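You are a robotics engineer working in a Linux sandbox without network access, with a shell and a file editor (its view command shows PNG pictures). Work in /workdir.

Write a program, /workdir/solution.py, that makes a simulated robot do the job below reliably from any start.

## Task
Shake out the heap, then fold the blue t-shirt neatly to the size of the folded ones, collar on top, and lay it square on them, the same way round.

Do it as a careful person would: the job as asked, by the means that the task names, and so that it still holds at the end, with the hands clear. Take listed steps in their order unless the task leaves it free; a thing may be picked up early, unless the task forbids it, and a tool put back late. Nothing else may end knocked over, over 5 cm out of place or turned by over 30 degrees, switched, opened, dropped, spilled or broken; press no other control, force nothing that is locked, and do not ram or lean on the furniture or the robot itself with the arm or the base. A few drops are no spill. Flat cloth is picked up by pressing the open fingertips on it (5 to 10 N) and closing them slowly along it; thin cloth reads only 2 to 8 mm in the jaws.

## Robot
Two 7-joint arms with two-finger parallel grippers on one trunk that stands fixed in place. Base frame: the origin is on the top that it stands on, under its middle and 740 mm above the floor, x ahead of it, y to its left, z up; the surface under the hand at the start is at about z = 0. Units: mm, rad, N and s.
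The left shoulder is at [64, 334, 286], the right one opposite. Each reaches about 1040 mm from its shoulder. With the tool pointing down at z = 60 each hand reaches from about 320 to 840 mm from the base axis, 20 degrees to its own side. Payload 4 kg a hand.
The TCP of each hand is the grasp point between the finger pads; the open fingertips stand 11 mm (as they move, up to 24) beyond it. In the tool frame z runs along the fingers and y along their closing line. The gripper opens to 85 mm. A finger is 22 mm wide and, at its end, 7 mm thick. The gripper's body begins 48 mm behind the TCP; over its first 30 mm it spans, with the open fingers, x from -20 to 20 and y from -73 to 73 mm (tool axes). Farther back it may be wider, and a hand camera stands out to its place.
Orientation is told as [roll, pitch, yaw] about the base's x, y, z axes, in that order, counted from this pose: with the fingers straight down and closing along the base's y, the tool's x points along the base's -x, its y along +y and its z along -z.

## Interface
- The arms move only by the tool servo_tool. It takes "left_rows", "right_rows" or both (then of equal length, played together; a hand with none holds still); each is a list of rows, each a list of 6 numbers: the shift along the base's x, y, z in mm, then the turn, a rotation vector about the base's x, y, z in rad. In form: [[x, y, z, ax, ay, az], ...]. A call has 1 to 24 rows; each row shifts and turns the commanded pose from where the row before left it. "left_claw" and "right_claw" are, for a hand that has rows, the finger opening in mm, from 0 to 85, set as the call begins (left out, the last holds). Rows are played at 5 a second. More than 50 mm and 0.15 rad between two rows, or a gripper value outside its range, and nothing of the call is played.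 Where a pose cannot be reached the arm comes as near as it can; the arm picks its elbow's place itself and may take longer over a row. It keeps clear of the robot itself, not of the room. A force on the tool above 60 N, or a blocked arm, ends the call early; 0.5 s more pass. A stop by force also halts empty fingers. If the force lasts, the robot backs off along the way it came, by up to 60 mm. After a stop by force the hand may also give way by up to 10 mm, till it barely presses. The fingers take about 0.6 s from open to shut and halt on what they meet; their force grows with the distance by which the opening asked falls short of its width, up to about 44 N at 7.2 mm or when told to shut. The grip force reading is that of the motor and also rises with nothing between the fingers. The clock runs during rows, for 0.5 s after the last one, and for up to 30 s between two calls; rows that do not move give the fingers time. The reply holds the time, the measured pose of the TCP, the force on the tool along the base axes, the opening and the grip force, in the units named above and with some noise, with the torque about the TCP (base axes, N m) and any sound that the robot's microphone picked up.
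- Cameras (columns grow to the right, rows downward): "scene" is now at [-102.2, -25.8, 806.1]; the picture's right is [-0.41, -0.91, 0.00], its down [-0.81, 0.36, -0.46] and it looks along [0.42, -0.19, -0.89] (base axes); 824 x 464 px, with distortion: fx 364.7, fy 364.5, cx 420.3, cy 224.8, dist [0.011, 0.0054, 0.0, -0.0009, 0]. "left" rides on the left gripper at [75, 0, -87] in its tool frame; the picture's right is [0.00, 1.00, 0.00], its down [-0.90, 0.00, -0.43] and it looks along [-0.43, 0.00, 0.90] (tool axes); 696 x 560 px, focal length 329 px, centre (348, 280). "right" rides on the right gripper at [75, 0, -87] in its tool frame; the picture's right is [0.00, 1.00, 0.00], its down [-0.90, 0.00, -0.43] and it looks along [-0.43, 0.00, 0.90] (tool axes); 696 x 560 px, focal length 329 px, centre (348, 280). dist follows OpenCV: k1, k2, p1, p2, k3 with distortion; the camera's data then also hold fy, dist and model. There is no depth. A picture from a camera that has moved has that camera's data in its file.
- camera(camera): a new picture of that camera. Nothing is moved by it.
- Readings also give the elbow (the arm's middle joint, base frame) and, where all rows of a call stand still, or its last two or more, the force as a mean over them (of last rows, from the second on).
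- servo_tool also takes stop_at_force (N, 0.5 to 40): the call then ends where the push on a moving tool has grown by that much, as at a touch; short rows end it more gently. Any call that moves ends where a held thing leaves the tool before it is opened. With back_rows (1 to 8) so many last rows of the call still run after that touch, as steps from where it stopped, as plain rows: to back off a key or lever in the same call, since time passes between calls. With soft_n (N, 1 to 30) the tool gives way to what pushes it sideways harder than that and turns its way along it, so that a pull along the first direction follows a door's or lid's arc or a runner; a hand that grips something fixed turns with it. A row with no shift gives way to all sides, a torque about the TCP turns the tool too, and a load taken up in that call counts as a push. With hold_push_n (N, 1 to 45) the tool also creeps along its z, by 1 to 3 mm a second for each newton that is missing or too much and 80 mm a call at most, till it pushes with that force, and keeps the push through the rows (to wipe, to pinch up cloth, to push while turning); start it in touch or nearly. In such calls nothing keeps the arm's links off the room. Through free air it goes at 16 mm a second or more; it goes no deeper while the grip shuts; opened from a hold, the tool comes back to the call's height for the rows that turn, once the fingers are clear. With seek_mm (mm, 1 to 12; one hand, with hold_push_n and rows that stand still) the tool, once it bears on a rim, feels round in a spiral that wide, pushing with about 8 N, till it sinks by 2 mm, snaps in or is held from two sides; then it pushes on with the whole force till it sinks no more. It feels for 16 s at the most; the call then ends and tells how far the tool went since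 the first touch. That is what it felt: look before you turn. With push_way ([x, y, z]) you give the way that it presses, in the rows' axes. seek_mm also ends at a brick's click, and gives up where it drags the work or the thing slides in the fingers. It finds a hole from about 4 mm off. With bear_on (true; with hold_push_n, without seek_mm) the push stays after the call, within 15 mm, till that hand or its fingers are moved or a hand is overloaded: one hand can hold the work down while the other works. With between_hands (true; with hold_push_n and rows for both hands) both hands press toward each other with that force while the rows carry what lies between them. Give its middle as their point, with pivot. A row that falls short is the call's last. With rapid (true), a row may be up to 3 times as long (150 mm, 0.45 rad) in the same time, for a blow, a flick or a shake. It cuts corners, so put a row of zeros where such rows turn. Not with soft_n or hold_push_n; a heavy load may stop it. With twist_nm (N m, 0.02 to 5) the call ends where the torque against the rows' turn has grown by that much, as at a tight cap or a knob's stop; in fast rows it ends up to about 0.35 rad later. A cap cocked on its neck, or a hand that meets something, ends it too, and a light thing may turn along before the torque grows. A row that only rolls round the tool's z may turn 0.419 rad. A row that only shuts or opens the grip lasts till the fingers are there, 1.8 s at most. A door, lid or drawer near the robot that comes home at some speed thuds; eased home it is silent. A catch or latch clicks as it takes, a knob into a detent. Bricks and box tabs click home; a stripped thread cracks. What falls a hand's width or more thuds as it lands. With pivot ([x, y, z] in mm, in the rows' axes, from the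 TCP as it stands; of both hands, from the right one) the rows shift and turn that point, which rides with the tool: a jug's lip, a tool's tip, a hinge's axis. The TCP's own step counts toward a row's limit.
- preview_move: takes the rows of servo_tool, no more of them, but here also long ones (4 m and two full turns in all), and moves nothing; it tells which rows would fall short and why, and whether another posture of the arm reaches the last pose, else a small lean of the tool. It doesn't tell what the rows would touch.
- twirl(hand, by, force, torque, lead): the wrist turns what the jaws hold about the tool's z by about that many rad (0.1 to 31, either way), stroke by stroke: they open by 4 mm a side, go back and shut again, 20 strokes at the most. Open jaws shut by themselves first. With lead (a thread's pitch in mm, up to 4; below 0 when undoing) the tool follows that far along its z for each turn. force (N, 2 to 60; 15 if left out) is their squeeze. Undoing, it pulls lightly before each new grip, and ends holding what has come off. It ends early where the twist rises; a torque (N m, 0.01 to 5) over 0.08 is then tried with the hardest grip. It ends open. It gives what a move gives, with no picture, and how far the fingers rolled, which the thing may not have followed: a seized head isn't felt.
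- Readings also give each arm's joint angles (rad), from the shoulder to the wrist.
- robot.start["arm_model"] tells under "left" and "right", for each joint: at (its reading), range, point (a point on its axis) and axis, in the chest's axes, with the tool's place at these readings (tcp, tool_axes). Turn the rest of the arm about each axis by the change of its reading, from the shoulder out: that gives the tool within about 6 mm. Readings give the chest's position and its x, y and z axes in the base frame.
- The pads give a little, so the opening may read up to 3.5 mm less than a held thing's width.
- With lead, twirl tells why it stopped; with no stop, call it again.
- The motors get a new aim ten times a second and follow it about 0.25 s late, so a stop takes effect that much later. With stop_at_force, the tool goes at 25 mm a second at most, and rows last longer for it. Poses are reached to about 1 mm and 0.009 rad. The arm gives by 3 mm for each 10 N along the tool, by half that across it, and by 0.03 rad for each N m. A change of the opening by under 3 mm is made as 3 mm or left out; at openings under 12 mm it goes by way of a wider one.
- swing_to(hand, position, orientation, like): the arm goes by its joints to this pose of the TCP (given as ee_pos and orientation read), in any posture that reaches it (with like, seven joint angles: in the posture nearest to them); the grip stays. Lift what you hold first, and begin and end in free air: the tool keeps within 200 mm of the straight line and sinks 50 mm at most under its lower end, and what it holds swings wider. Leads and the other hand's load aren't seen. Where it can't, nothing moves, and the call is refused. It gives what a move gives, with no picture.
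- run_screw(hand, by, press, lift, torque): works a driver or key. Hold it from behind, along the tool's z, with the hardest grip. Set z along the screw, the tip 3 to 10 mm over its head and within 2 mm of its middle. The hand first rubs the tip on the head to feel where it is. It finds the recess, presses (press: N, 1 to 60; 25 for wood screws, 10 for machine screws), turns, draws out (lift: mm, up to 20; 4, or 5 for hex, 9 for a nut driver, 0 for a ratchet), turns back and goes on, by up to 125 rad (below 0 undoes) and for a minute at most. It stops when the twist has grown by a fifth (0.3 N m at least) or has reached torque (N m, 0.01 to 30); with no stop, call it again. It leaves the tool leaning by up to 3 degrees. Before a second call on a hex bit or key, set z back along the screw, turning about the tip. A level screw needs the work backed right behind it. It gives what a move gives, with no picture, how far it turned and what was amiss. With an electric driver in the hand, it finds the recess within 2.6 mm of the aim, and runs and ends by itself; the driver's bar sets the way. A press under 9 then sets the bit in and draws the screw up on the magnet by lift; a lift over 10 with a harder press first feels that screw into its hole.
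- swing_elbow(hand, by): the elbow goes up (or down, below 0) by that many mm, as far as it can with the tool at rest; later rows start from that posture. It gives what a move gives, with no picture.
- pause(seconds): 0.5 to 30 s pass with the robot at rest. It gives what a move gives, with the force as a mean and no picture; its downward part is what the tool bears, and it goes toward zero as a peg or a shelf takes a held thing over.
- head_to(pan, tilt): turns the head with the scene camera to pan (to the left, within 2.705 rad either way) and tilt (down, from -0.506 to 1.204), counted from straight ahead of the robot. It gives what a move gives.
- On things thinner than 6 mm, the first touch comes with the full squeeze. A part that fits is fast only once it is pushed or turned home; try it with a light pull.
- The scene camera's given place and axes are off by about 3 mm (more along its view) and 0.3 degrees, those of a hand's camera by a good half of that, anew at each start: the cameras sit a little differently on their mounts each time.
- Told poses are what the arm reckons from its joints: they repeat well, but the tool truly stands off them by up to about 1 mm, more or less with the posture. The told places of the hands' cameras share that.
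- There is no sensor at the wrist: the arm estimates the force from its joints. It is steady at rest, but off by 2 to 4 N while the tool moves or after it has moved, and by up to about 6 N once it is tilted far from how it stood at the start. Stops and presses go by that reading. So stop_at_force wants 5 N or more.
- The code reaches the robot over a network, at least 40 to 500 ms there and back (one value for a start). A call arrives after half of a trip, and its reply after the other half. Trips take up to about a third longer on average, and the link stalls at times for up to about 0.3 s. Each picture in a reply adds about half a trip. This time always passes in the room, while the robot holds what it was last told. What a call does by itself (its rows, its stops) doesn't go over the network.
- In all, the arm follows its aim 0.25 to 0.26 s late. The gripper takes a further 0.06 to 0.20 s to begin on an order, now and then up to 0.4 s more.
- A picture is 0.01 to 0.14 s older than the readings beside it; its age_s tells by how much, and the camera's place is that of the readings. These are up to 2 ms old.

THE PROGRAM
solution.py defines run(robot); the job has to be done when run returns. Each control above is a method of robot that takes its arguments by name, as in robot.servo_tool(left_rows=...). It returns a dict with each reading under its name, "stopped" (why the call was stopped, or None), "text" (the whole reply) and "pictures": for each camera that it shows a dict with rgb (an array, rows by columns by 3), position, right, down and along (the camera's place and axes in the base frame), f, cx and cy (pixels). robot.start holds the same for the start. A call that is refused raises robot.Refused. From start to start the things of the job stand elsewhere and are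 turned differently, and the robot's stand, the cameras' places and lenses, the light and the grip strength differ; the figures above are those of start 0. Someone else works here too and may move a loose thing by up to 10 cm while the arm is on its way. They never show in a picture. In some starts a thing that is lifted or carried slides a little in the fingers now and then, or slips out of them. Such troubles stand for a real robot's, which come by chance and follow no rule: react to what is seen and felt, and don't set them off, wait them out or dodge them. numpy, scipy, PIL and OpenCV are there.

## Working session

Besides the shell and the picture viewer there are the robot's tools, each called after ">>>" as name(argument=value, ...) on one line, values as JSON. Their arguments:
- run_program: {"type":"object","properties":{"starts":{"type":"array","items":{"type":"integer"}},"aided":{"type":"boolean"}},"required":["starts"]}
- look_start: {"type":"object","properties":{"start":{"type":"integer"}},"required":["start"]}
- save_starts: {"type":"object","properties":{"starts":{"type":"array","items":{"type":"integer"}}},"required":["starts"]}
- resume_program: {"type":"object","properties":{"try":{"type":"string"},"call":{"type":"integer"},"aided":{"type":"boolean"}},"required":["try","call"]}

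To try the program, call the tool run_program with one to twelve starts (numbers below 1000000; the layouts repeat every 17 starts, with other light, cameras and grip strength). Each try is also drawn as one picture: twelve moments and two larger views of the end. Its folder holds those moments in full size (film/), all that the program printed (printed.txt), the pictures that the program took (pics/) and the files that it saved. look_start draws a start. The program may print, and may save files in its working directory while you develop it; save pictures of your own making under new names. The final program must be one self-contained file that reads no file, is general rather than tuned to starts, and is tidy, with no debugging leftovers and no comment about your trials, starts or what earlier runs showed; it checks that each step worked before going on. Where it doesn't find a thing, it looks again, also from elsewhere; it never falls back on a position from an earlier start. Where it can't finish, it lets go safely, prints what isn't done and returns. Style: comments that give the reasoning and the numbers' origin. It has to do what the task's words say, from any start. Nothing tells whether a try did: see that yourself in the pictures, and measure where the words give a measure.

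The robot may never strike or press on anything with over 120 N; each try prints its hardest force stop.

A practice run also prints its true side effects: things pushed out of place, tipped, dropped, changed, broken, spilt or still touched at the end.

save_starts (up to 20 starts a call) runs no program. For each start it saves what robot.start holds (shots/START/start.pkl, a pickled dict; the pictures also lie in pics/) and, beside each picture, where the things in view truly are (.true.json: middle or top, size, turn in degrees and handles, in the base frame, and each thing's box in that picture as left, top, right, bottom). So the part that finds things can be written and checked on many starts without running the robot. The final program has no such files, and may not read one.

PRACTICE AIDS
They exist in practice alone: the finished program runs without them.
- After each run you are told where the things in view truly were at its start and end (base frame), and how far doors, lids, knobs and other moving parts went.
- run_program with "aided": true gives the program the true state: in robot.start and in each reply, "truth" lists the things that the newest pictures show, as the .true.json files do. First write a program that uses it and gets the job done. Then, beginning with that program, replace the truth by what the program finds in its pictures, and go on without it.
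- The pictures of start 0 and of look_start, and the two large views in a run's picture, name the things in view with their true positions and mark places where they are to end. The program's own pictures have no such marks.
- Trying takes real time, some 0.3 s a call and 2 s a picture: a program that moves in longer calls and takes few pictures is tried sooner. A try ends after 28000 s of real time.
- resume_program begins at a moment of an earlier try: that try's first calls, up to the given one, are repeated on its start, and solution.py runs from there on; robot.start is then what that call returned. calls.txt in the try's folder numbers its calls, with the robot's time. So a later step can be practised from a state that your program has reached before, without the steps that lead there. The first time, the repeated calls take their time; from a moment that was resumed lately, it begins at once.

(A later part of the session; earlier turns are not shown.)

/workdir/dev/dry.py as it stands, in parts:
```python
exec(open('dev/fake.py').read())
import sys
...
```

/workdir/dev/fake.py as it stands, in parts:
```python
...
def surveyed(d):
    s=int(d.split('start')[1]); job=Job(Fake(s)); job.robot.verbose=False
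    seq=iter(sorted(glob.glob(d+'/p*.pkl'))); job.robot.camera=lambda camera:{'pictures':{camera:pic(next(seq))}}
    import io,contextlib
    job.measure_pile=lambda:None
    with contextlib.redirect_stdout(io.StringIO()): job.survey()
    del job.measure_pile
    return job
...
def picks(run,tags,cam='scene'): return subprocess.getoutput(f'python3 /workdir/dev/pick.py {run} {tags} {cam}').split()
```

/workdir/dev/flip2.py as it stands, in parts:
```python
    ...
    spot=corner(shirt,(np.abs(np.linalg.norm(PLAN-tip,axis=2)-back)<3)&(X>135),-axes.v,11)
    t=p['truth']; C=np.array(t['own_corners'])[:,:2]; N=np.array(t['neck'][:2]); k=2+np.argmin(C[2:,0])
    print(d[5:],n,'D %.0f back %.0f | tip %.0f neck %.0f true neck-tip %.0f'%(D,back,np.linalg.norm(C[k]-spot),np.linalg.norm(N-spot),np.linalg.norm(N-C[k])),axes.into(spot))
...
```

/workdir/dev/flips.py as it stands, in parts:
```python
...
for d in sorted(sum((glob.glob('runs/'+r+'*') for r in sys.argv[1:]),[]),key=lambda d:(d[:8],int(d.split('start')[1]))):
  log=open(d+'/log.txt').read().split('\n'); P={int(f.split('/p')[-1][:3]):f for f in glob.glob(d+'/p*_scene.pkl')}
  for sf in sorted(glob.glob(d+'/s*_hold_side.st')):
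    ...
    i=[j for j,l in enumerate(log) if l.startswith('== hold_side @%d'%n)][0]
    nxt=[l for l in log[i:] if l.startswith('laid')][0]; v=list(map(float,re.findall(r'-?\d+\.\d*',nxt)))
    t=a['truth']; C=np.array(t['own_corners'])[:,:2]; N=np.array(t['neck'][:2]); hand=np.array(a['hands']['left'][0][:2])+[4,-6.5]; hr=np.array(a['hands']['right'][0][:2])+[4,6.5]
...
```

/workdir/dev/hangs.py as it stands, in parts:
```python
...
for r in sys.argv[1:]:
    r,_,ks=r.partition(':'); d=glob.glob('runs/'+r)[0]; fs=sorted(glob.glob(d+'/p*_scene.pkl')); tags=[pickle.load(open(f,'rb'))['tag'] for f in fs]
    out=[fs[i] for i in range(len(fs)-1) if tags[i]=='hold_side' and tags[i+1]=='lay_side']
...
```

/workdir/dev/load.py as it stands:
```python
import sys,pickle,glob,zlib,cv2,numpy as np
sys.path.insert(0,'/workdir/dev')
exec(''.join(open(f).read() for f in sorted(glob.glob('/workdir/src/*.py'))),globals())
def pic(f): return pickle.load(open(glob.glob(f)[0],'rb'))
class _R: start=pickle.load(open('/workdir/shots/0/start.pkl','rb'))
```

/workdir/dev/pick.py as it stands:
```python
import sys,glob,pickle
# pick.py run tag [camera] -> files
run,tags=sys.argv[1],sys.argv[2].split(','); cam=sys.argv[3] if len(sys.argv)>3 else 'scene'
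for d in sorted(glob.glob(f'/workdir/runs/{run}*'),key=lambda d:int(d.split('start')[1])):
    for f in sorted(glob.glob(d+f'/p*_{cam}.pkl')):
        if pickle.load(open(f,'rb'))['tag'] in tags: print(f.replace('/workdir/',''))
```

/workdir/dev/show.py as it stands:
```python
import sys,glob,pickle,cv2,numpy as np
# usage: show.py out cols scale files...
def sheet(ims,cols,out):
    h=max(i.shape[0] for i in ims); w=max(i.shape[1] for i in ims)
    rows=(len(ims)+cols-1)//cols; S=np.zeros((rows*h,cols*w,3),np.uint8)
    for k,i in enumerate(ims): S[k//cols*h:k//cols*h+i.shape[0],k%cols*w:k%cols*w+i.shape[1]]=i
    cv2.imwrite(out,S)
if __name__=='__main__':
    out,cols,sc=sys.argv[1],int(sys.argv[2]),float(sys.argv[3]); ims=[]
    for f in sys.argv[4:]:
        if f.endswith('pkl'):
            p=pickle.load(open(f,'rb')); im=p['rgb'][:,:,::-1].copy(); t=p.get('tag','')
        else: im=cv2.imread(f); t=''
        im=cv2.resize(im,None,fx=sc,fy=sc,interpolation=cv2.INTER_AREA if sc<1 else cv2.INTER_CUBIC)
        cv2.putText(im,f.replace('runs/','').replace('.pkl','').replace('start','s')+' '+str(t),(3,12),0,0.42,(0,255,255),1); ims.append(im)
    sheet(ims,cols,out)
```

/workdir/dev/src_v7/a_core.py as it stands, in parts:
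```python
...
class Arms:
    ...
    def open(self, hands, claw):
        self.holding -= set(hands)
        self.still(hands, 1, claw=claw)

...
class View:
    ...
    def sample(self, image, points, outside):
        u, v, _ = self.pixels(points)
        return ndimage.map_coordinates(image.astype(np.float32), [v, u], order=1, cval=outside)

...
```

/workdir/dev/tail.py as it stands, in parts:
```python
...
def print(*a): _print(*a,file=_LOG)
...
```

View /tmp/a.png

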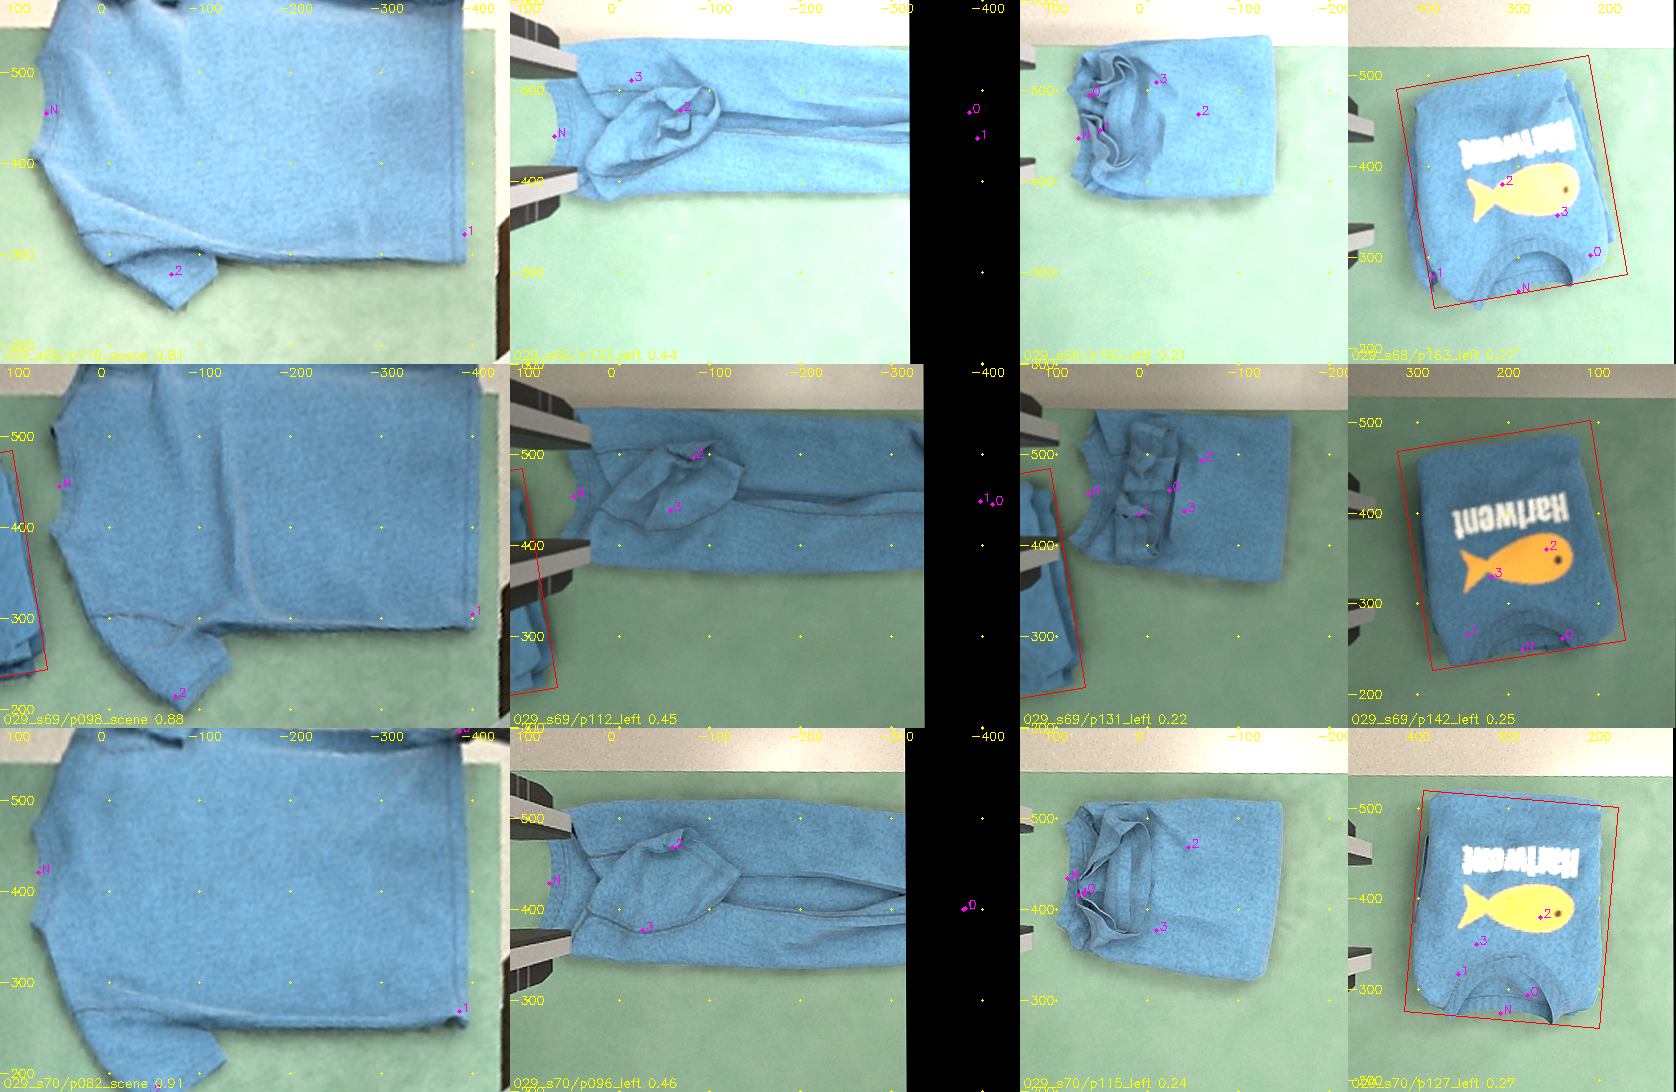

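```bash
cd /workdir && F=$(for s in 68 69 73 62; do python3 dev/pick.py 029_start$s lay_side,take_near_side | head -6; done); BOX=100,700,-440,170 Z=2 GAIN=1.5 python3 dev/top.py /tmp/a.png 6 1.9 $F
```

```text
(no output)
```

View /tmp/a.png

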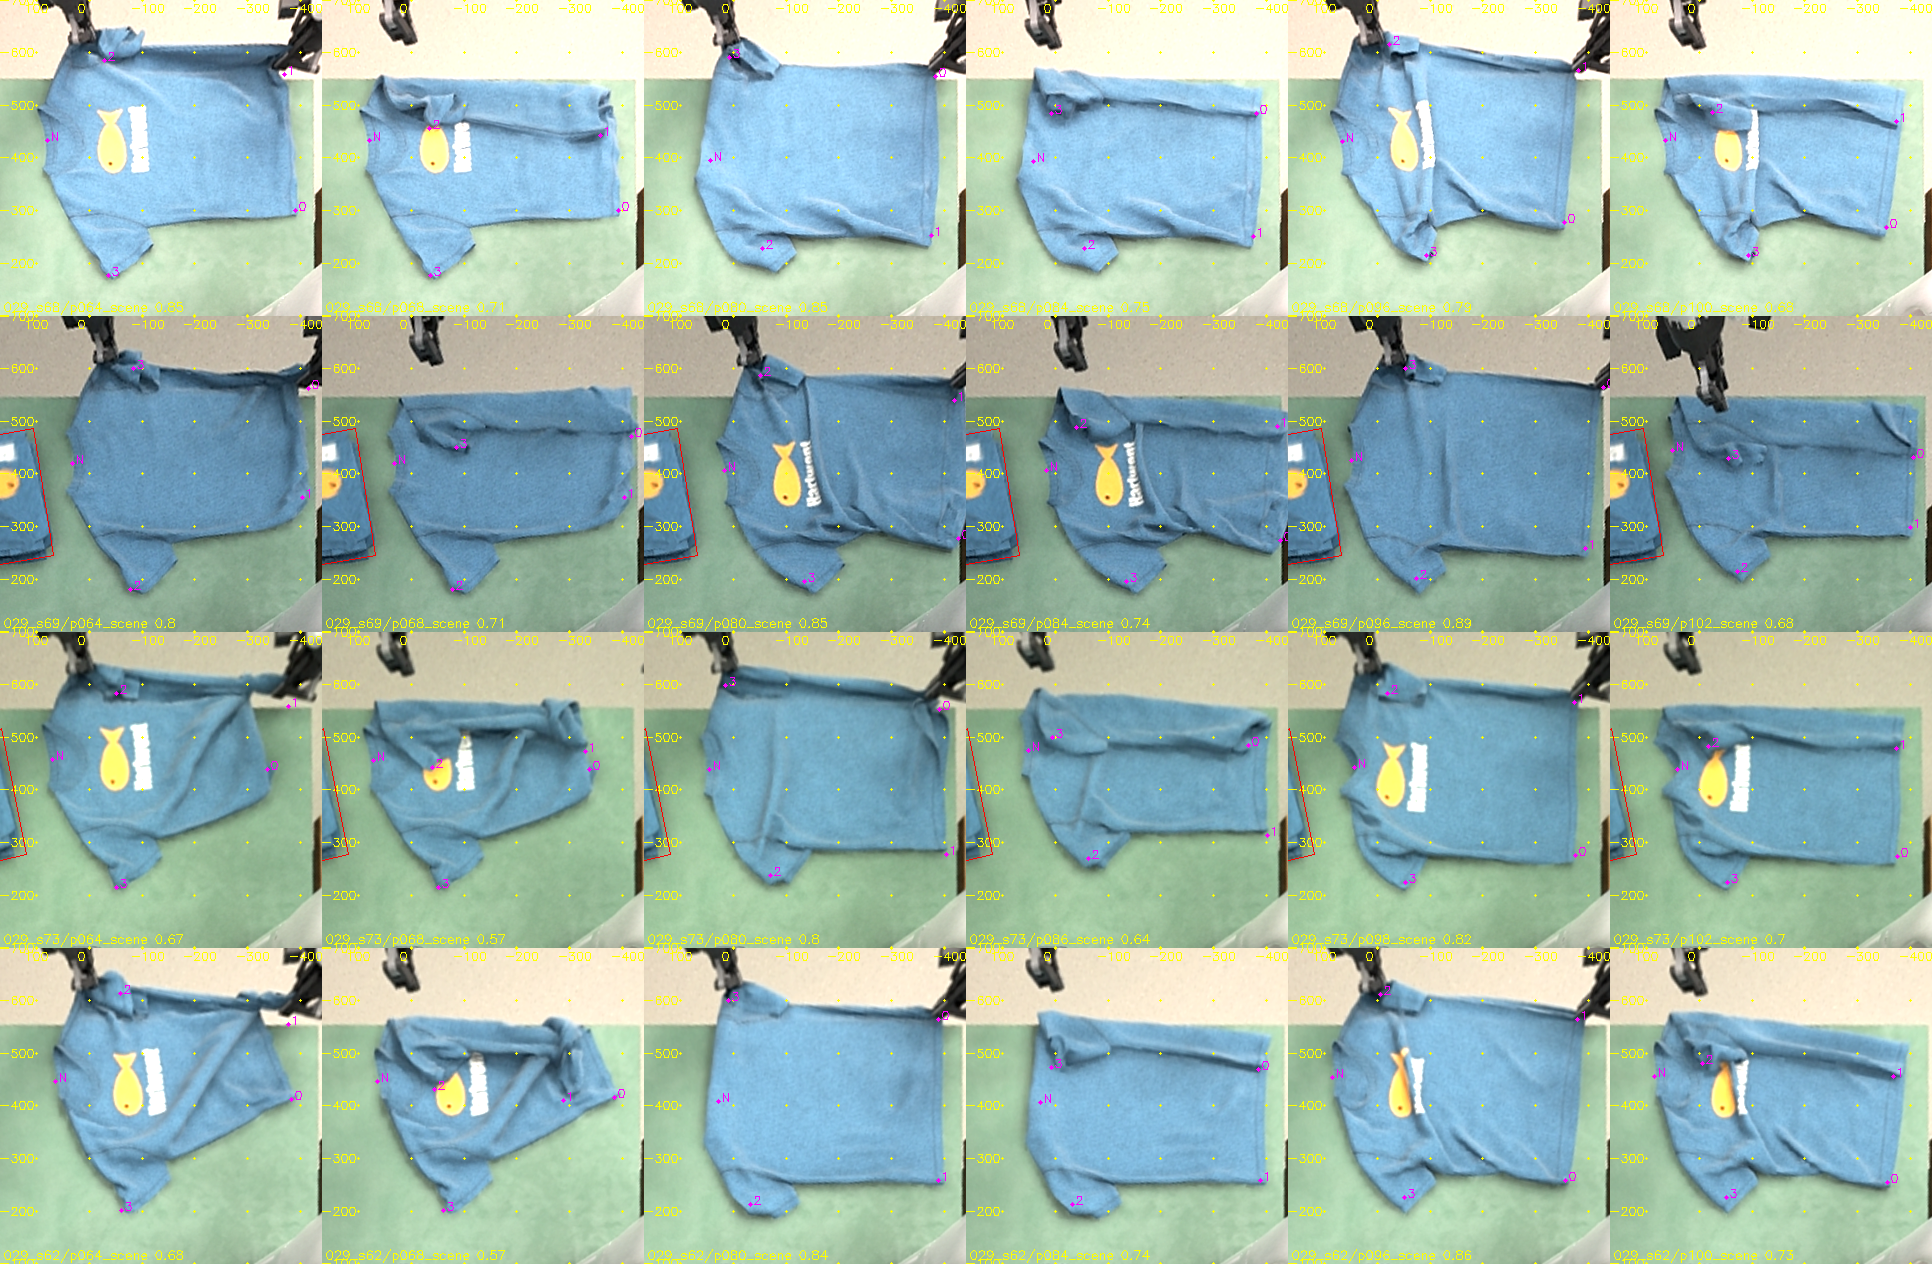

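```bash
cd /workdir && cat dev/hangs.py; python3 - <<'P'
exec(open('dev/fake.py').read())
import glob,re
from show import sheet
ims=[]
for s in (70,65,64,63,67,68,69,73,62,72):
  d='runs/029_start%d'%s; log=open(d+'/log.txt').read().split('\n')
  P={int(f.split('/p')[-1][:3]):f for f in glob.glob(d+'/p*_scene.pkl')}
  for sf in sorted(glob.glob(d+'/s*_lay_side.st'))[1:4]:
    n=int(sf.split('/s')[-1][:3]); p=pic(P[max(k for k in P if k<=n)]); view=View(p)
    i=[j for j,l in enumerate(log) if l.startswith('== lay_side @%d'%n)][0]
    v=list(map(float,re.findall(r'-?\d+\.\d*',[l for l in log[i:] if l.startswith('laid')][0])))
    z,y=np.mgrid[600:20:-2,200:-420:-2]; pts=np.dstack([400+0*y,y,z]).astype(float)
    im=np.dstack([view.sample(p['rgb'][...,c],pts,0) for c in(2,1,0)]); im=np.clip(im*1.5,0,255).astype(np.uint8)
    for k,c in enumerate(p['truth']['own_corners']+[p['truth']['neck']]):
        q=(int((200-c[1])/2),int((600-c[2])/2)); cv2.circle(im,q,2,(255,0,255),-1); cv2.putText(im,'%s%+d'%('0123N'[k],c[0]-400),(q[0]+3,q[1]),0,0.4,(255,0,255),1)
    cv2.putText(im,'%d@%d a%.0f m %d %d %d'%(s,n,v[2],v[4],v[5],v[6]),(2,285),0,0.5,(0,255,255),1); ims.append(im)
sheet(ims,6,'/tmp/a.png')
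P
```

```text
import sys,glob,pickle
# last hold_side picture before each lay
for r in sys.argv[1:]:
    r,_,ks=r.partition(':'); d=glob.glob('runs/'+r)[0]; fs=sorted(glob.glob(d+'/p*_scene.pkl')); tags=[pickle.load(open(f,'rb'))['tag'] for f in fs]
    out=[fs[i] for i in range(len(fs)-1) if tags[i]=='hold_side' and tags[i+1]=='lay_side']
    for k,f in enumerate(out):
        if not ks or str(k) in ks: print(f)
```

View /tmp/a.png

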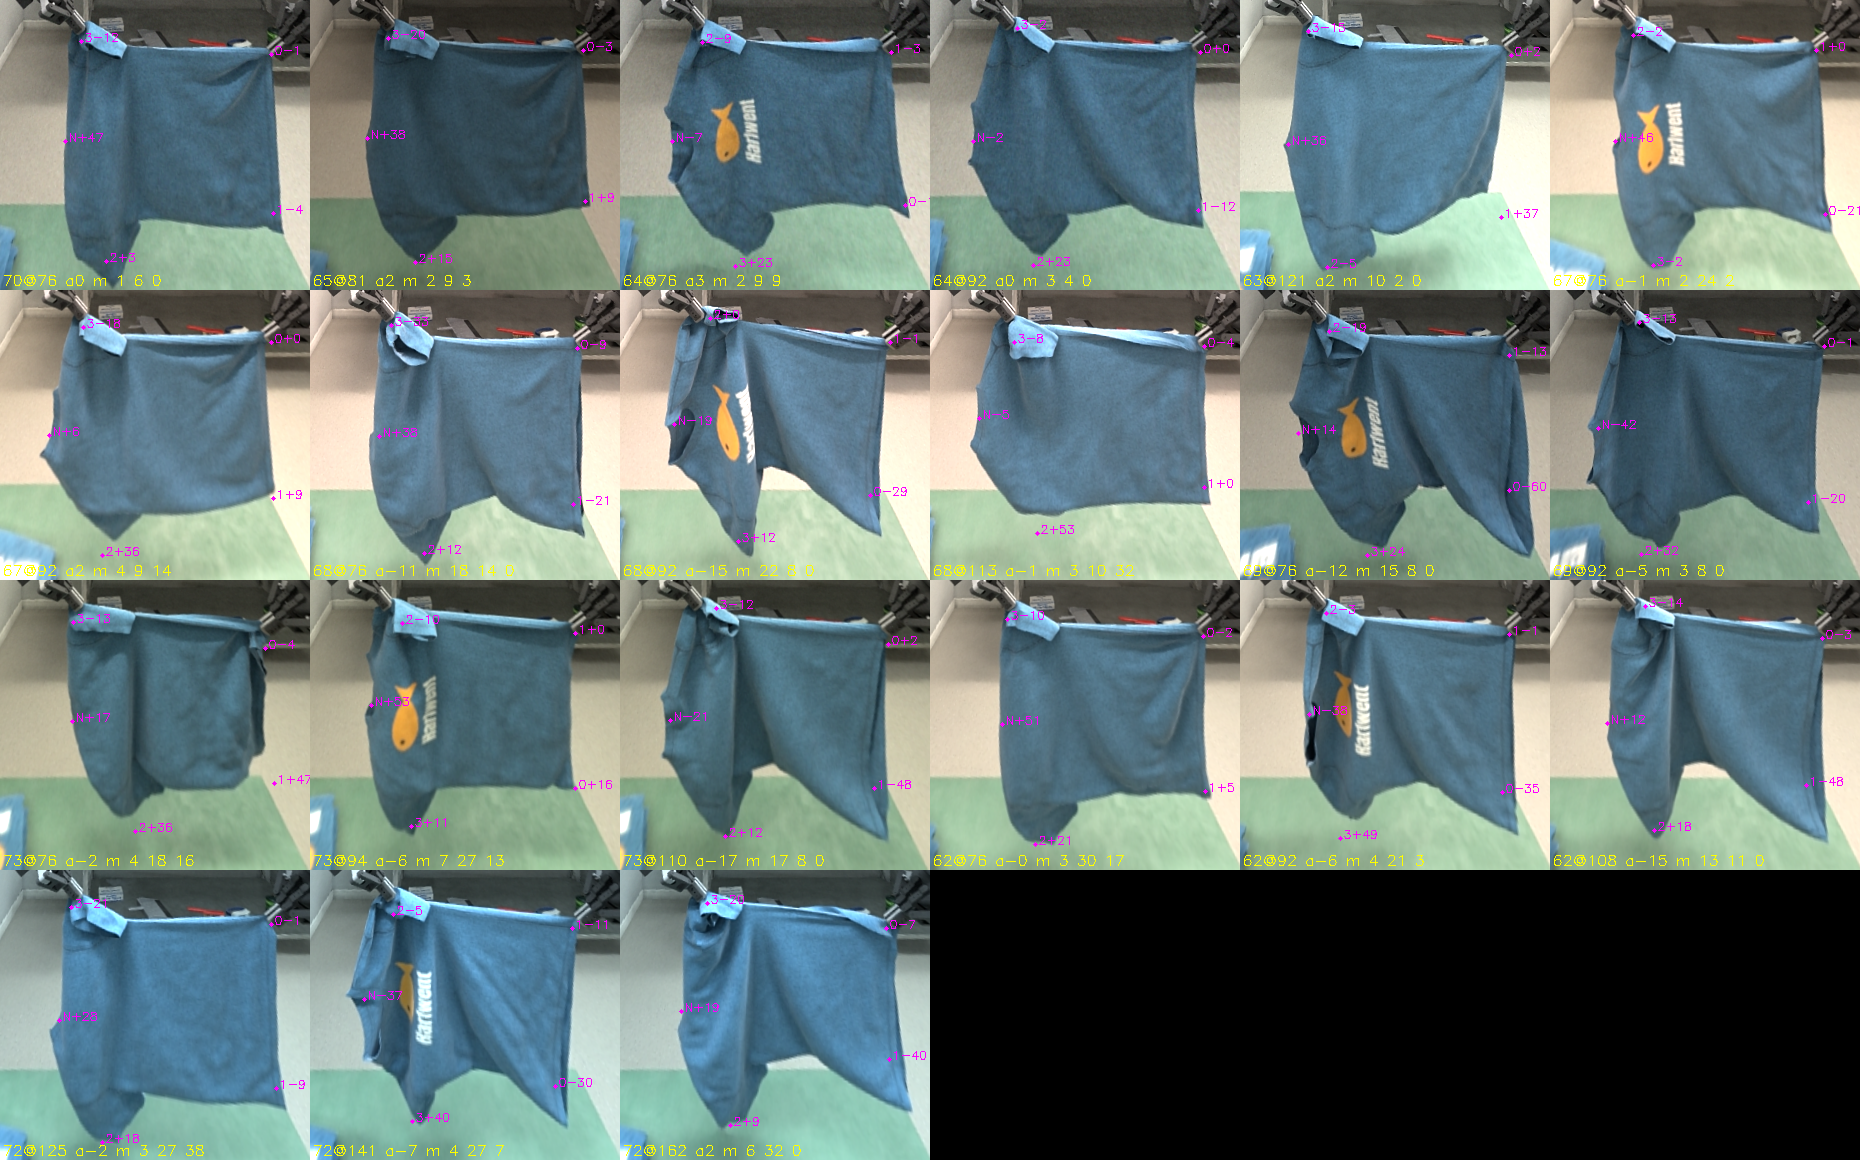

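```bash
cd /workdir && cat > dev/flip3.py <<'E'
exec(open('dev/fake.py').read())
import glob,re,sys
rows=[]
for d in sorted(sum((glob.glob('runs/'+r+'*') for r in sys.argv[1:]),[]),key=lambda d:(d[:8],int(d.split('start')[1]))):
  log=open(d+'/log.txt').read().split('\n')
  P={int(f.split('/p')[-1][:3]):f for f in glob.glob(d+'/p*_scene.pkl')}
  for sf in sorted(glob.glob(d+'/s*_lay_side.st')):
    n=int(sf.split('/s')[-1][:3]); p=pic(P[max(k for k in P if k<=n)])
    i=[j for j,l in enumerate(log) if l.startswith('== lay_side @%d'%n)][0]
    nx=[l for l in log[i:] if l.startswith('laid')]
    if not nx or p['tag']!='hold_side': continue
    v=list(map(float,re.findall(r'-?\d+\.\d*',nx[0])))
    prev=[j for j in range(i) if log[j].startswith(('== take_near_side','== take_sleeve','== lay_side'))][-1]
    ops={h:[l.split(' op ')[1].split(' [')[0] for l in log[prev:i] if l.startswith('      %s ['%h)] for h in 'lr'}
    first={h:next((o for o in ops[h] if float(o.split()[0])<20),'') for h in 'lr'}
    t=p['truth']; C=np.array(t['own_corners']); N=np.array(t['neck']); L=np.array(p['hands']['left'][0])+[0,-15,-18]; R=np.array(p['hands']['right'][0])+[0,15,-18]
    hl=C[np.argmin(C[:2,2])]; hu=C[np.argmax(C[:2,2])]; tl=C[2+np.argmin(C[2:,2])]; tu=C[2+np.argmax(C[2:,2])]
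    print('%s %3d %-9s L %-9s>%-9s R %-9s>%-9s ang %5.1f miss %2.0f %2.0f %2.0f %s| N %s tipU %s tipL %s hemU %s hemL %s'%(d[5:].replace('_start',' '),n,log[prev].split()[1][5:],first['l'],ops['l'][-1],first['r'],ops['r'][-1],v[2],v[4],v[5],v[6],'F' if v[3]>1500 else 'B',*[' '.join('%4.0f'%a for a in x) for x in(N-L,tu-L,tl-L,hu-R,hl-R)]))
E
python3 dev/flip3.py 028 029
```

```text
028 46 104 sleeve    L 2.2 33.1 >2.2 33.2  R 1.9 32.7 >1.9 32.9  ang  10.7 miss  1 10  2 F| N  -22   50 -206 tipU    7  -50    3 tipL   27  -68 -460 hemU   -4  -30   24 hemL    8  -66 -261
028 46 128 near_side L 0.0 24.3 >2.2 32.5  R 3.3 32.5 >3.3 32.5  ang   4.3 miss  3  7 30 B| N    9   20 -278 tipU    0   14   -2 tipL   26  -87 -502 hemU    4  -12   -8 hemL    5  -33 -308
028 47  60 sleeve    L 3.0 42.2 >2.7 42.8  R 2.3 42.7 >2.3 42.3  ang  -1.3 miss  5 10  0 B| N  -32   55 -206 tipU  -27  -26    2 tipL   40  -57 -451 hemU   -1  -34    7 hemL    3  -32 -277
028 47  79 near_side L 2.3 43.1 >2.3 42.8  R 2.3 42.4 >2.3 42.7  ang  -4.7 miss  2 16 21 F| N   50   26 -191 tipU  -10   -4  -40 tipL   22  -55 -438 hemU    4  -10   -0 hemL   17    2 -325
028 47 100 near_side L 2.7 42.8 >2.7 42.7  R 1.5 43.2 >4.2 42.7  ang  -3.2 miss  5  7 60 B| N   17   59 -187 tipU  -30   -8  -72 tipL   49  -41 -425 hemU    4  -22   -8 hemL   24   -6 -295
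028 47 109 ide       L 2.7 42.7 >2.7 42.9  R 4.2 42.7 >4.2 43.0  ang  -0.9 miss  3  7 21 B| N    7   58 -186 tipU  -27   -8  -73 tipL   46  -38 -425 hemU    4  -23   -7 hemL   22   -6 -293
028 48  60 sleeve    L 1.9 36.1 >1.9 36.2  R 2.7 12.9 >2.7 12.5  ang   2.3 miss  2  5  0 F| N   -8   54 -206 tipU   17  -47    6 tipL   36  -72 -459 hemU   -2  -34   18 hemL  -26  -11 -280
028 48  79 near_side L 2.3 4.1  >2.3 3.6   R 4.2 6.6  >3.4 6.1   ang  -4.2 miss  6 17  0 B| N   30   22 -238 tipU  -27    3  -26 tipL   25  -76 -475 hemU    4   -7    3 hemL   -5  -13 -313
028 48  97 near_side L 2.7 7.8  >2.7 7.9   R 2.7 35.5 >2.7 35.9  ang  -5.2 miss  4  8  0 F| N    7   68 -180 tipU  -19   -2  -61 tipL   41  -22 -443 hemU    4   -6    0 hemL   13   -8 -306
028 48 115 near_side L 3.4 4.4  >3.4 4.5   R 1.9 35.9 >1.9 35.9  ang -15.7 miss  9 11  0 B| N  -24   63 -212 tipU  -30   -2  -37 tipL   29  -34 -465 hemU    1    2  -35 hemL  -39   30 -304
028 48 136 near_side L 2.7 36.3 >2.7 36.2  R 2.7 36.1 >2.3 35.8  ang -11.5 miss  5 11 41 F| N  -23   55 -120 tipU  -21   -7 -110 tipL   49    7 -390 hemU   -0   -4  -23 hemL   -8   26 -291
028 48 152 near_side L 3.4 13.7 >3.0 12.7  R 3.4 8.4  >3.0 7.3   ang -18.3 miss  6 16 13 B| N  -37   34 -187 tipU  -15   12  -60 tipL   65  -32 -426 hemU    3   -6  -39 hemL  -23   27 -281
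028 50 112 sleeve    L 3.2 35.4 >3.2 36.0  R 2.5 35.8 >2.5 35.3  ang  -1.9 miss  4 18  0 B| N  -27   60 -209 tipU   -0  -44   19 tipL   35  -48 -455 hemU    2  -24   -1 hemL   12  -17 -293
028 50 128 near_side L 3.2 10.7 >3.2 10.2  R 2.1 35.9 >2.1 35.6  ang -16.1 miss 17 16  6 F| N   20   59 -169 tipU  -12  -20  -59 tipL   22  -42 -424 hemU    1    5  -21 hemL   -7   28 -314
028 50 152 near_side L 4.4 4.9  >4.0 3.9   R 0.0 29.3 >2.1 8.6   ang -12.1 miss  3  9 51 B| N  -25   64 -127 tipU  -24  -31 -122 tipL   50   11 -382 hemU    6   -6   -4 hemL   17   32 -283
028 50 161 ide       L 4.0 3.6  >4.0 3.9   R 1.5 8.2  >1.5 8.0   ang -13.7 miss 25 17  0 B| N  -15   67 -129 tipU  -34  -25 -123 tipL   48    7 -378 hemU    5   -7   -4 hemL   71   85 -331
028 51  60 sleeve    L 2.7 27.1 >2.7 26.7  R 2.4 4.7  >2.4 5.1   ang   5.2 miss  2  6  0 F| N  -21   54 -209 tipU  -26  -36    2 tipL   24  -65 -466 hemU   -7  -30   33 hemL  -23  -34 -266
028 51  79 near_side L 4.1 7.4  >3.7 6.7   R 2.0 26.6 >2.0 26.9  ang  -5.0 miss  8 16  0 B| N   24   33 -249 tipU   -4    2  -19 tipL    2  -70 -493 hemU   -2    2  -10 hemL  -30   12 -318
028 51 100 near_side L 2.4 26.9 >2.4 26.1  R 2.0 26.7 >2.0 27.0  ang -11.7 miss  7 12  0 F| N   -6   59 -181 tipU  -27    5  -58 tipL   38  -27 -446 hemU    7   -7  -18 hemL   -1   27 -309
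028 51 119 near_side L 2.7 26.4 >2.7 26.4  R 1.7 26.7 >1.7 26.9  ang -19.6 miss  7 12 15 B| N  -16   52 -176 tipU  -35   -4  -68 tipL   33  -22 -431 hemU    0    8  -47 hemL  -47   40 -297
028 53  60 sleeve    L 2.4 23.9 >2.4 24.0  R 1.5 23.7 >1.5 23.8  ang   4.3 miss  7  3  0 F| N  -18   49 -208 tipU  -17    4  -21 tipL   24  -71 -466 hemU  -10  -40   36 hemL  -19  -59 -266
028 53  79 near_side L 2.7 23.8 >2.7 23.7  R 2.4 24.0 >2.4 24.0  ang  -1.9 miss  3  7  1 B| N   -5   48 -229 tipU  -11   -1  -34 tipL   33  -66 -475 hemU    6   -2   -6 hemL   -6    0 -327
028 54 102 sleeve    L 2.8 33.6 >2.8 34.2  R 2.1 33.6 >2.1 33.9  ang  10.3 miss  3 10  0 F| N  -18   50 -214 tipU   -6  -51   22 tipL   17  -76 -466 hemU   -4  -34   22 hemL   19  -70 -249
028 54 121 near_side L 3.8 4.0  >3.8 4.3   R 2.4 33.5 >2.4 33.7  ang   0.5 miss  2 11  0 B| N   10   33 -256 tipU   -1    0   -6 tipL    9  -99 -489 hemU    4  -17   -7 hemL   18  -12 -321
028 55  60 sleeve    L 2.2 30.7 >2.2 31.2  R 1.9 30.4 >1.9 30.7  ang   6.7 miss  2  3  0 F| N  -22   45 -212 tipU    9  -49    8 tipL   31  -70 -468 hemU   -2  -40   21 hemL  -44  -16 -274
028 55  79 near_side L 3.3 30.9 >3.0 30.7  R 4.4 6.6  >4.4 5.6   ang   0.7 miss  2  7  5 B| N   20   42 -224 tipU  -22    4  -31 tipL   12  -57 -472 hemU    4   -7   -8 hemL    7  -10 -316
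028 58  60 sleeve    L 4.7 4.5  >4.3 3.1   R 2.7 6.5  >2.7 5.9   ang   6.3 miss  4  8  0 B| N  -32   55 -205 tipU  -20  -50   28 tipL   30  -55 -460 hemU   -2  -39   14 hemL   20  -49 -257
028 58  79 near_side L 3.5 4.5  >2.3 2.3   R 4.7 3.6  >4.3 2.7   ang   1.7 miss  2 11  3 F| N   26   44 -238 tipU  -28   -6  -12 tipL    2  -85 -487 hemU    5  -10  -10 hemL  -12  -26 -322
028 58  97 near_side L 2.0 22.3 >2.0 22.0  R 4.3 7.0  >3.9 6.6   ang  -1.9 miss  2  4  0 B| N   22   61 -200 tipU  -30   -3  -44 tipL   42  -42 -452 hemU    5  -17  -11 hemL   18  -13 -309
028 59  60 sleeve    L 2.7 43.0 >2.7 42.4  R 3.6 9.2  >3.6 10.0  ang  19.8 miss  3 71 18 B| N  -31   49 -207 tipU    0  -54   22 tipL   47  -73 -445 hemU    0  -32    6 hemL   -2  -15 -204
028 59  78 near_side L 3.6 5.1  >2.1 42.6  R 4.0 6.3  >4.0 5.9   ang   4.5 miss  1  4  8 F| N   13   52 -245 tipU  -16   21  -24 tipL    5  -80 -490 hemU    1   -3  -15 hemL   -7  -36 -315
028 59  94 near_side L 2.7 12.2 >2.7 11.5  R 3.6 5.5  >3.6 5.3   ang   2.1 miss  1  5  0 B| N   -9   56 -223 tipU  -10  -24  -24 tipL   41  -40 -475 hemU   -4   -3  -13 hemL   13  -17 -305
028 61 146 sleeve    L 4.1 3.4  >3.5 2.8   R 2.9 25.7 >2.9 25.5  ang   5.0 miss  6  6  0 B| N  -21   48 -218 tipU  -28  -34   23 tipL   20  -75 -472 hemU    4  -14   -8 hemL   -3  -21 -232
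028 61 162 near_side L 3.5 3.4  >2.3 25.6  R 4.3 2.8  >2.3 25.8  ang  -0.0 miss  6  6  4 F| N  -41   46 -213 tipU  -30    9  -11 tipL   41  -39 -470 hemU    3  -21  -14 hemL  -20  -20 -319
029 62  60 sleeve    L 2.4 40.6 >2.4 41.2  R 2.4 16.5 >2.4 16.8  ang  26.3 miss  4 72 29 F| N  -17   45 -200 tipU   18  -42    1 tipL   40  -70 -443 hemU   -7  -30    7 hemL  -25   30 -200
029 62  76 near_side L 3.6 5.7  >2.4 41.0  R 2.9 40.9 >2.9 40.9  ang  -0.5 miss  3 30 17 B| N   51   18 -232 tipU  -10    8  -23 tipL   21  -48 -473 hemU    4  -13   -9 hemL   11  -16 -320
029 62  92 near_side L 4.3 40.9 >4.1 40.9  R 2.4 40.6 >1.9 41.5  ang  -6.0 miss  4 21  3 F| N  -37   26 -214 tipU   -2   -9  -13 tipL   50  -37 -463 hemU    6   -5   -8 hemL  -28    9 -324
029 62 108 near_side L 2.9 41.3 >2.9 40.5  R 2.4 40.4 >2.4 40.9  ang -15.3 miss 13 11  0 B| N   13   50 -232 tipU  -13  -26    1 tipL   19  -46 -447 hemU    4  -12  -15 hemL  -41   22 -310
029 62 124 near_side L 4.3 4.8  >2.9 40.5  R 3.1 9.9  >3.1 10.4  ang  -3.7 miss  3 15 79 F| N   10   62 -170 tipU  -37   -6  -44 tipL   31  -48 -413 hemU   -1  -19  -11 hemL   -7   -9 -308
029 62 140 near_side L 4.3 9.6  >3.6 6.3   R 2.4 40.8 >2.4 40.3  ang -11.8 miss  2 24 49 B| N    3   72 -176 tipU  -25   -1  -44 tipL   61  -23 -402 hemU    2   -1  -35 hemL  -14   37 -298
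029 63 102 sleeve    L 2.0 35.4 >2.0 36.1  R 2.4 10.9 >2.4 11.1  ang  10.2 miss 10 44  0 F| N  -27   30 -210 tipU  -44  -18   -4 tipL   30 -100 -456 hemU    1  -17   12 hemL  -17    1 -210
029 63 121 near_side L 2.4 35.7 >2.4 36.1  R 2.0 35.3 >2.0 36.1  ang   1.6 miss 10  2  0 B| N   36   42 -239 tipU  -15    1  -12 tipL   -5  -36 -485 hemU    8   -7   -7 hemL   43   14 -331
029 64  60 sleeve    L 2.4 35.2 >2.4 34.9  R 2.9 34.6 >2.9 34.7  ang  22.4 miss 19 81  0 B| N  -19   39 -215 tipU  -18  -38   15 tipL   49  -84 -453 hemU   -1  -26    9 hemL  -12   41 -193
029 64  76 near_side L 4.8 6.0  >4.0 3.2   R 4.8 6.9  >4.8 6.5   ang   3.1 miss  2  9  9 F| N   -6   59 -228 tipU   -8   -1  -30 tipL   24  -66 -477 hemU    3   -9    0 hemL  -10  -37 -306
029 64  92 near_side L 3.5 13.9 >3.5 13.9  R 2.9 34.2 >2.9 35.3  ang   0.1 miss  3  4  0 B| N   -1   76 -228 tipU   -1  -11   -2 tipL   24  -43 -476 hemU    5   -7   -0 hemL   -7   -3 -315
029 65  60 sleeve    L 2.2 40.1 >1.9 40.9  R 1.9 41.1 >1.9 41.3  ang   4.7 miss  3  8  0 F| N  -19   46 -204 tipU  -28   -9  -21 tipL   44  -67 -459 hemU   -3  -32   24 hemL  -19  -27 -267
029 65  81 near_side L 0.0 33.0 >3.7 7.0   R 3.0 40.4 >3.0 41.1  ang   2.4 miss  2  9  3 B| N   39   48 -222 tipU  -19    7  -23 tipL   16  -47 -471 hemU    3  -11    4 hemL   15  -16 -299
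029 67  60 sleeve    L 2.3 37.5 >2.3 37.8  R 3.6 12.4 >3.6 12.2  ang   1.9 miss  5  9  0 B| N  -40   57 -211 tipU  -28  -24   15 tipL   29  -46 -466 hemU   -0  -31    9 hemL    6  -39 -269
029 67  76 near_side L 4.0 4.4  >2.7 38.2  R 3.6 3.7  >2.3 37.8  ang  -1.0 miss  2 24  2 F| N   47   31 -229 tipU   -1   -4  -17 tipL   -1  -44 -477 hemU    5    2    3 hemL  -16  -16 -325
029 67  92 near_side L 3.6 6.3  >3.6 6.0   R 3.6 3.8  >3.6 4.0   ang   1.8 miss  4  9 14 B| N    8   65 -237 tipU  -16   -3  -21 tipL   38  -41 -477 hemU    6   -8   -0 hemL   15  -12 -313
029 68  60 sleeve    L 3.1 10.7 >3.1 10.8  R 2.4 6.1  >2.4 6.4   ang   3.2 miss  3  4  0 F| N  -26   58 -203 tipU  -27  -25   -6 tipL   30  -54 -458 hemU   -4  -30   31 hemL  -18  -43 -275
029 68  76 near_side L 1.9 35.0 >1.9 34.9  R 1.9 34.8 >1.9 35.0  ang -11.4 miss 18 14  0 B| N   37   25 -238 tipU  -34   -0  -15 tipL   11  -66 -471 hemU   -2    0  -12 hemL  -14    7 -324
029 68  92 near_side L 4.1 35.1 >4.1 34.9  R 4.3 4.8  >4.3 4.5   ang -14.7 miss 22  8  0 F| N  -19   55 -215 tipU    0  -18   -3 tipL   12  -74 -449 hemU    5   -7   -1 hemL  -23   32 -307
029 68 113 near_side L 4.3 4.9  >4.1 4.7   R 0.7 0.9  >3.6 9.1   ang  -0.9 miss  3 10 32 B| N   -5   66 -202 tipU   -8   -5  -51 tipL   53  -51 -433 hemU    4  -11   -7 hemL    8  -12 -289
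029 69  60 sleeve    L 3.2 4.7  >2.0 35.0  R 2.9 28.2 >2.9 28.2  ang   6.7 miss 11 29  0 B| N  -49   36 -220 tipU  -13  -45    9 tipL   26  -59 -473 hemU   -1  -32   13 hemL   41  -31 -261
029 69  76 near_side L 2.3 5.8  >2.3 6.4   R 3.5 3.8  >2.3 34.7  ang -11.6 miss 15  8  0 F| N   14   46 -232 tipU  -19  -15  -27 tipL   24  -91 -475 hemU   -7   -5  -27 hemL  -54   -4 -297
029 69  92 near_side L 4.1 7.0  >4.1 6.9   R 1.7 34.6 >1.7 35.0  ang  -4.8 miss  3  8  0 B| N  -40   65 -222 tipU  -11  -17   -9 tipL   34  -20 -474 hemU    5  -16   -9 hemL  -14   17 -322
029 70  60 sleeve    L 2.4 45.0 >2.4 44.4  R 1.6 44.7 >1.6 44.7  ang   5.1 miss  2  8  0 F| N  -22   51 -210 tipU   16  -44    6 tipL   21  -68 -468 hemU   -8  -41   32 hemL   -4  -59 -260
029 70  76 near_side L 2.4 44.6 >2.4 44.9  R 2.8 45.1 >2.8 44.3  ang   0.1 miss  1  6  0 B| N   47   31 -230 tipU  -12   -1  -29 tipL    3  -51 -470 hemU    4   -8   -6 hemL    1  -12 -323
029 72 107 sleeve    L 3.9 2.9  >3.6 2.4   R 2.5 20.1 >2.5 19.5  ang   9.1 miss  2  9  0 F| N  -41   40 -213 tipU  -23  -41   14 tipL   11  -73 -466 hemU   -1  -24   17 hemL  -15  -54 -257
029 72 125 near_side L 2.0 19.8 >2.0 19.4  R 2.5 19.6 >2.5 19.8  ang  -1.7 miss  3 27 38 B| N   29   37 -247 tipU  -20   13  -21 tipL   19  -48 -490 hemU    5   -8   -6 hemL   -3  -18 -334
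029 72 141 near_side L 3.6 19.6 >3.1 19.7  R 1.7 20.0 >1.7 19.8  ang  -7.1 miss  4 27  7 F| N  -36   54 -206 tipU   -4   -3  -35 tipL   41  -42 -450 hemU   -5    8  -14 hemL  -24   42 -330
029 72 162 near_side L 3.9 2.1  >2.8 19.6  R 0.0 16.0 >2.5 20.0  ang   2.2 miss  6 32  0 B| N   20   41 -230 tipU  -19  -10  -12 tipL   10  -56 -456 hemU   -0   -0  -11 hemL  -33   -6 -274
029 73  60 sleeve    L 5.2 3.6  >3.2 27.6  R 2.9 18.0 >2.9 17.5  ang  18.9 miss  8 79 22 F| N  -22   48 -200 tipU  -25  -48    5 tipL   48  -77 -440 hemU   -5  -25   -1 hemL    9  -32 -194
029 73  76 near_side L 4.0 26.4 >3.6 26.6  R 4.0 3.4  >2.9 26.7  ang  -1.6 miss  4 18 16 B| N   18   19 -227 tipU  -12   17  -29 tipL   38 -107 -447 hemU    3    1  -32 hemL   54  -17 -304
029 73  94 near_side L 4.0 6.9  >4.0 6.2   R 4.3 5.2  >4.0 4.5   ang  -5.7 miss  7 27 13 F| N   52   38 -195 tipU  -11  -24  -31 tipL   10  -41 -438 hemU    6    4   -4 hemL   22    4 -313
029 73 110 near_side L 3.2 26.5 >2.9 26.3  R 2.0 26.9 >2.0 27.7  ang -17.4 miss 17  8  0 B| N  -21   63 -227 tipU  -12  -30   -3 tipL   12  -48 -459 hemU    9   -2  -25 hemL  -41   26 -314
029 73 126 near_side L 3.6 27.0 >3.6 26.9  R 2.9 26.3 >2.9 26.9  ang  -5.3 miss  5 15 36 F| N   48   54 -182 tipU  -10   -1   -2 tipL   24  -50 -420 hemU    5  -13   -7 hemL  -27   13 -300
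029 73 142 near_side L 2.9 27.3 >2.9 27.0  R 2.0 26.6 >2.0 27.1  ang -20.5 miss 29 10  0 B| N   10   74 -222 tipU  -18  -30   -1 tipL   21  -44 -455 hemU    4    2  -35 hemL  -33   26 -306
```

```bash
cd /workdir && grep -E '^(table|pile)' runs/029_start{71,67,69,66}/log.txt | cut -c1-330; python3 - <<'P'
exec(open('dev/fake.py').read())
import glob
from show import sheet
fs=sorted(glob.glob('runs/029_start71/p*.pkl'))
fs=[f for f in fs if 'right' not in f]+picks('029_start67','measure_pile','left')[-2:]+picks('029_start66','take_sleeve')
ims=[]
for f in fs:
    im=pic(f)['rgb'][...,::-1]; im=cv2.resize(im,(620,int(im.shape[0]*620/im.shape[1]))); im=np.pad(im,((0,500-im.shape[0]),(0,0),(0,0))); cv2.putText(im,f[5:],(5,20),0,0.6,(0,255,255),1); ims.append(im)
sheet(ims,3,'/tmp/a.png')
P
```

```text
runs/029_start71/log.txt:table 502.0 -382.0 {'scene': array([-2., -2.])} fill [(np.float64(0.86), array([280., 391.]), array([226., 260.])), (np.float64(0.67), array([ 191.2, -180.9]), array([167.6, 231.9]))]
runs/029_start67/log.txt:table 552.0 -432.0 {'scene': array([-8., -4.])} fill [(np.float64(0.91), array([334.9, 202.7]), array([227.2, 258.8])), (np.float64(0.68), array([ 241.9, -232.3]), array([162.4, 229. ]))]
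runs/029_start67/log.txt:pile [326.9 199.7] -10.0079803466797 214.7436981201172 240.9882354736328 35.0 0.9986649982966312 [ -8.1 155. ] 8816.0
runs/029_start67/log.txt:pile [334.5 185.4] -10.203971862792978 239.02297973632812 260.5020751953125 36.0 0.9988943098876026 [  4.6 154.5] 8860.0
runs/029_start69/log.txt:table 552.0 -432.0 {'scene': array([ 4., -6.])} fill [(np.float64(0.92), array([355.2, 186.9]), array([257.2, 221.4])), (np.float64(0.68), array([ 244.8, -233.2]), array([162.9, 228.9]))]
runs/029_start69/log.txt:pile [348.6 195.3] 8.471144676208496 213.8975830078125 242.60377502441406 33.0 0.9987436083054104 [ -9.1 154.9] 8872.0
runs/029_start69/log.txt:pile [348.  195.5] 8.426969528198242 216.12918090820312 244.89590454101562 29.0 0.9990196482723319 [ -9.1 156.1] 9124.0
runs/029_start66/log.txt:table 550.0 -430.0 {'scene': array([-6., -8.])} fill [(np.float64(0.91), array([327.5, 283.5]), array([232.7, 254.9])), (np.float64(0.76), array([ 260.1, -221.4]), array([180.6, 233. ]))]
runs/029_start66/log.txt:pile [320.  279.6] -17.744674682617198 214.14285278320312 241.1533966064453 40.0 0.9991691353164048 [ -8.7 154.7] 8784.0
```

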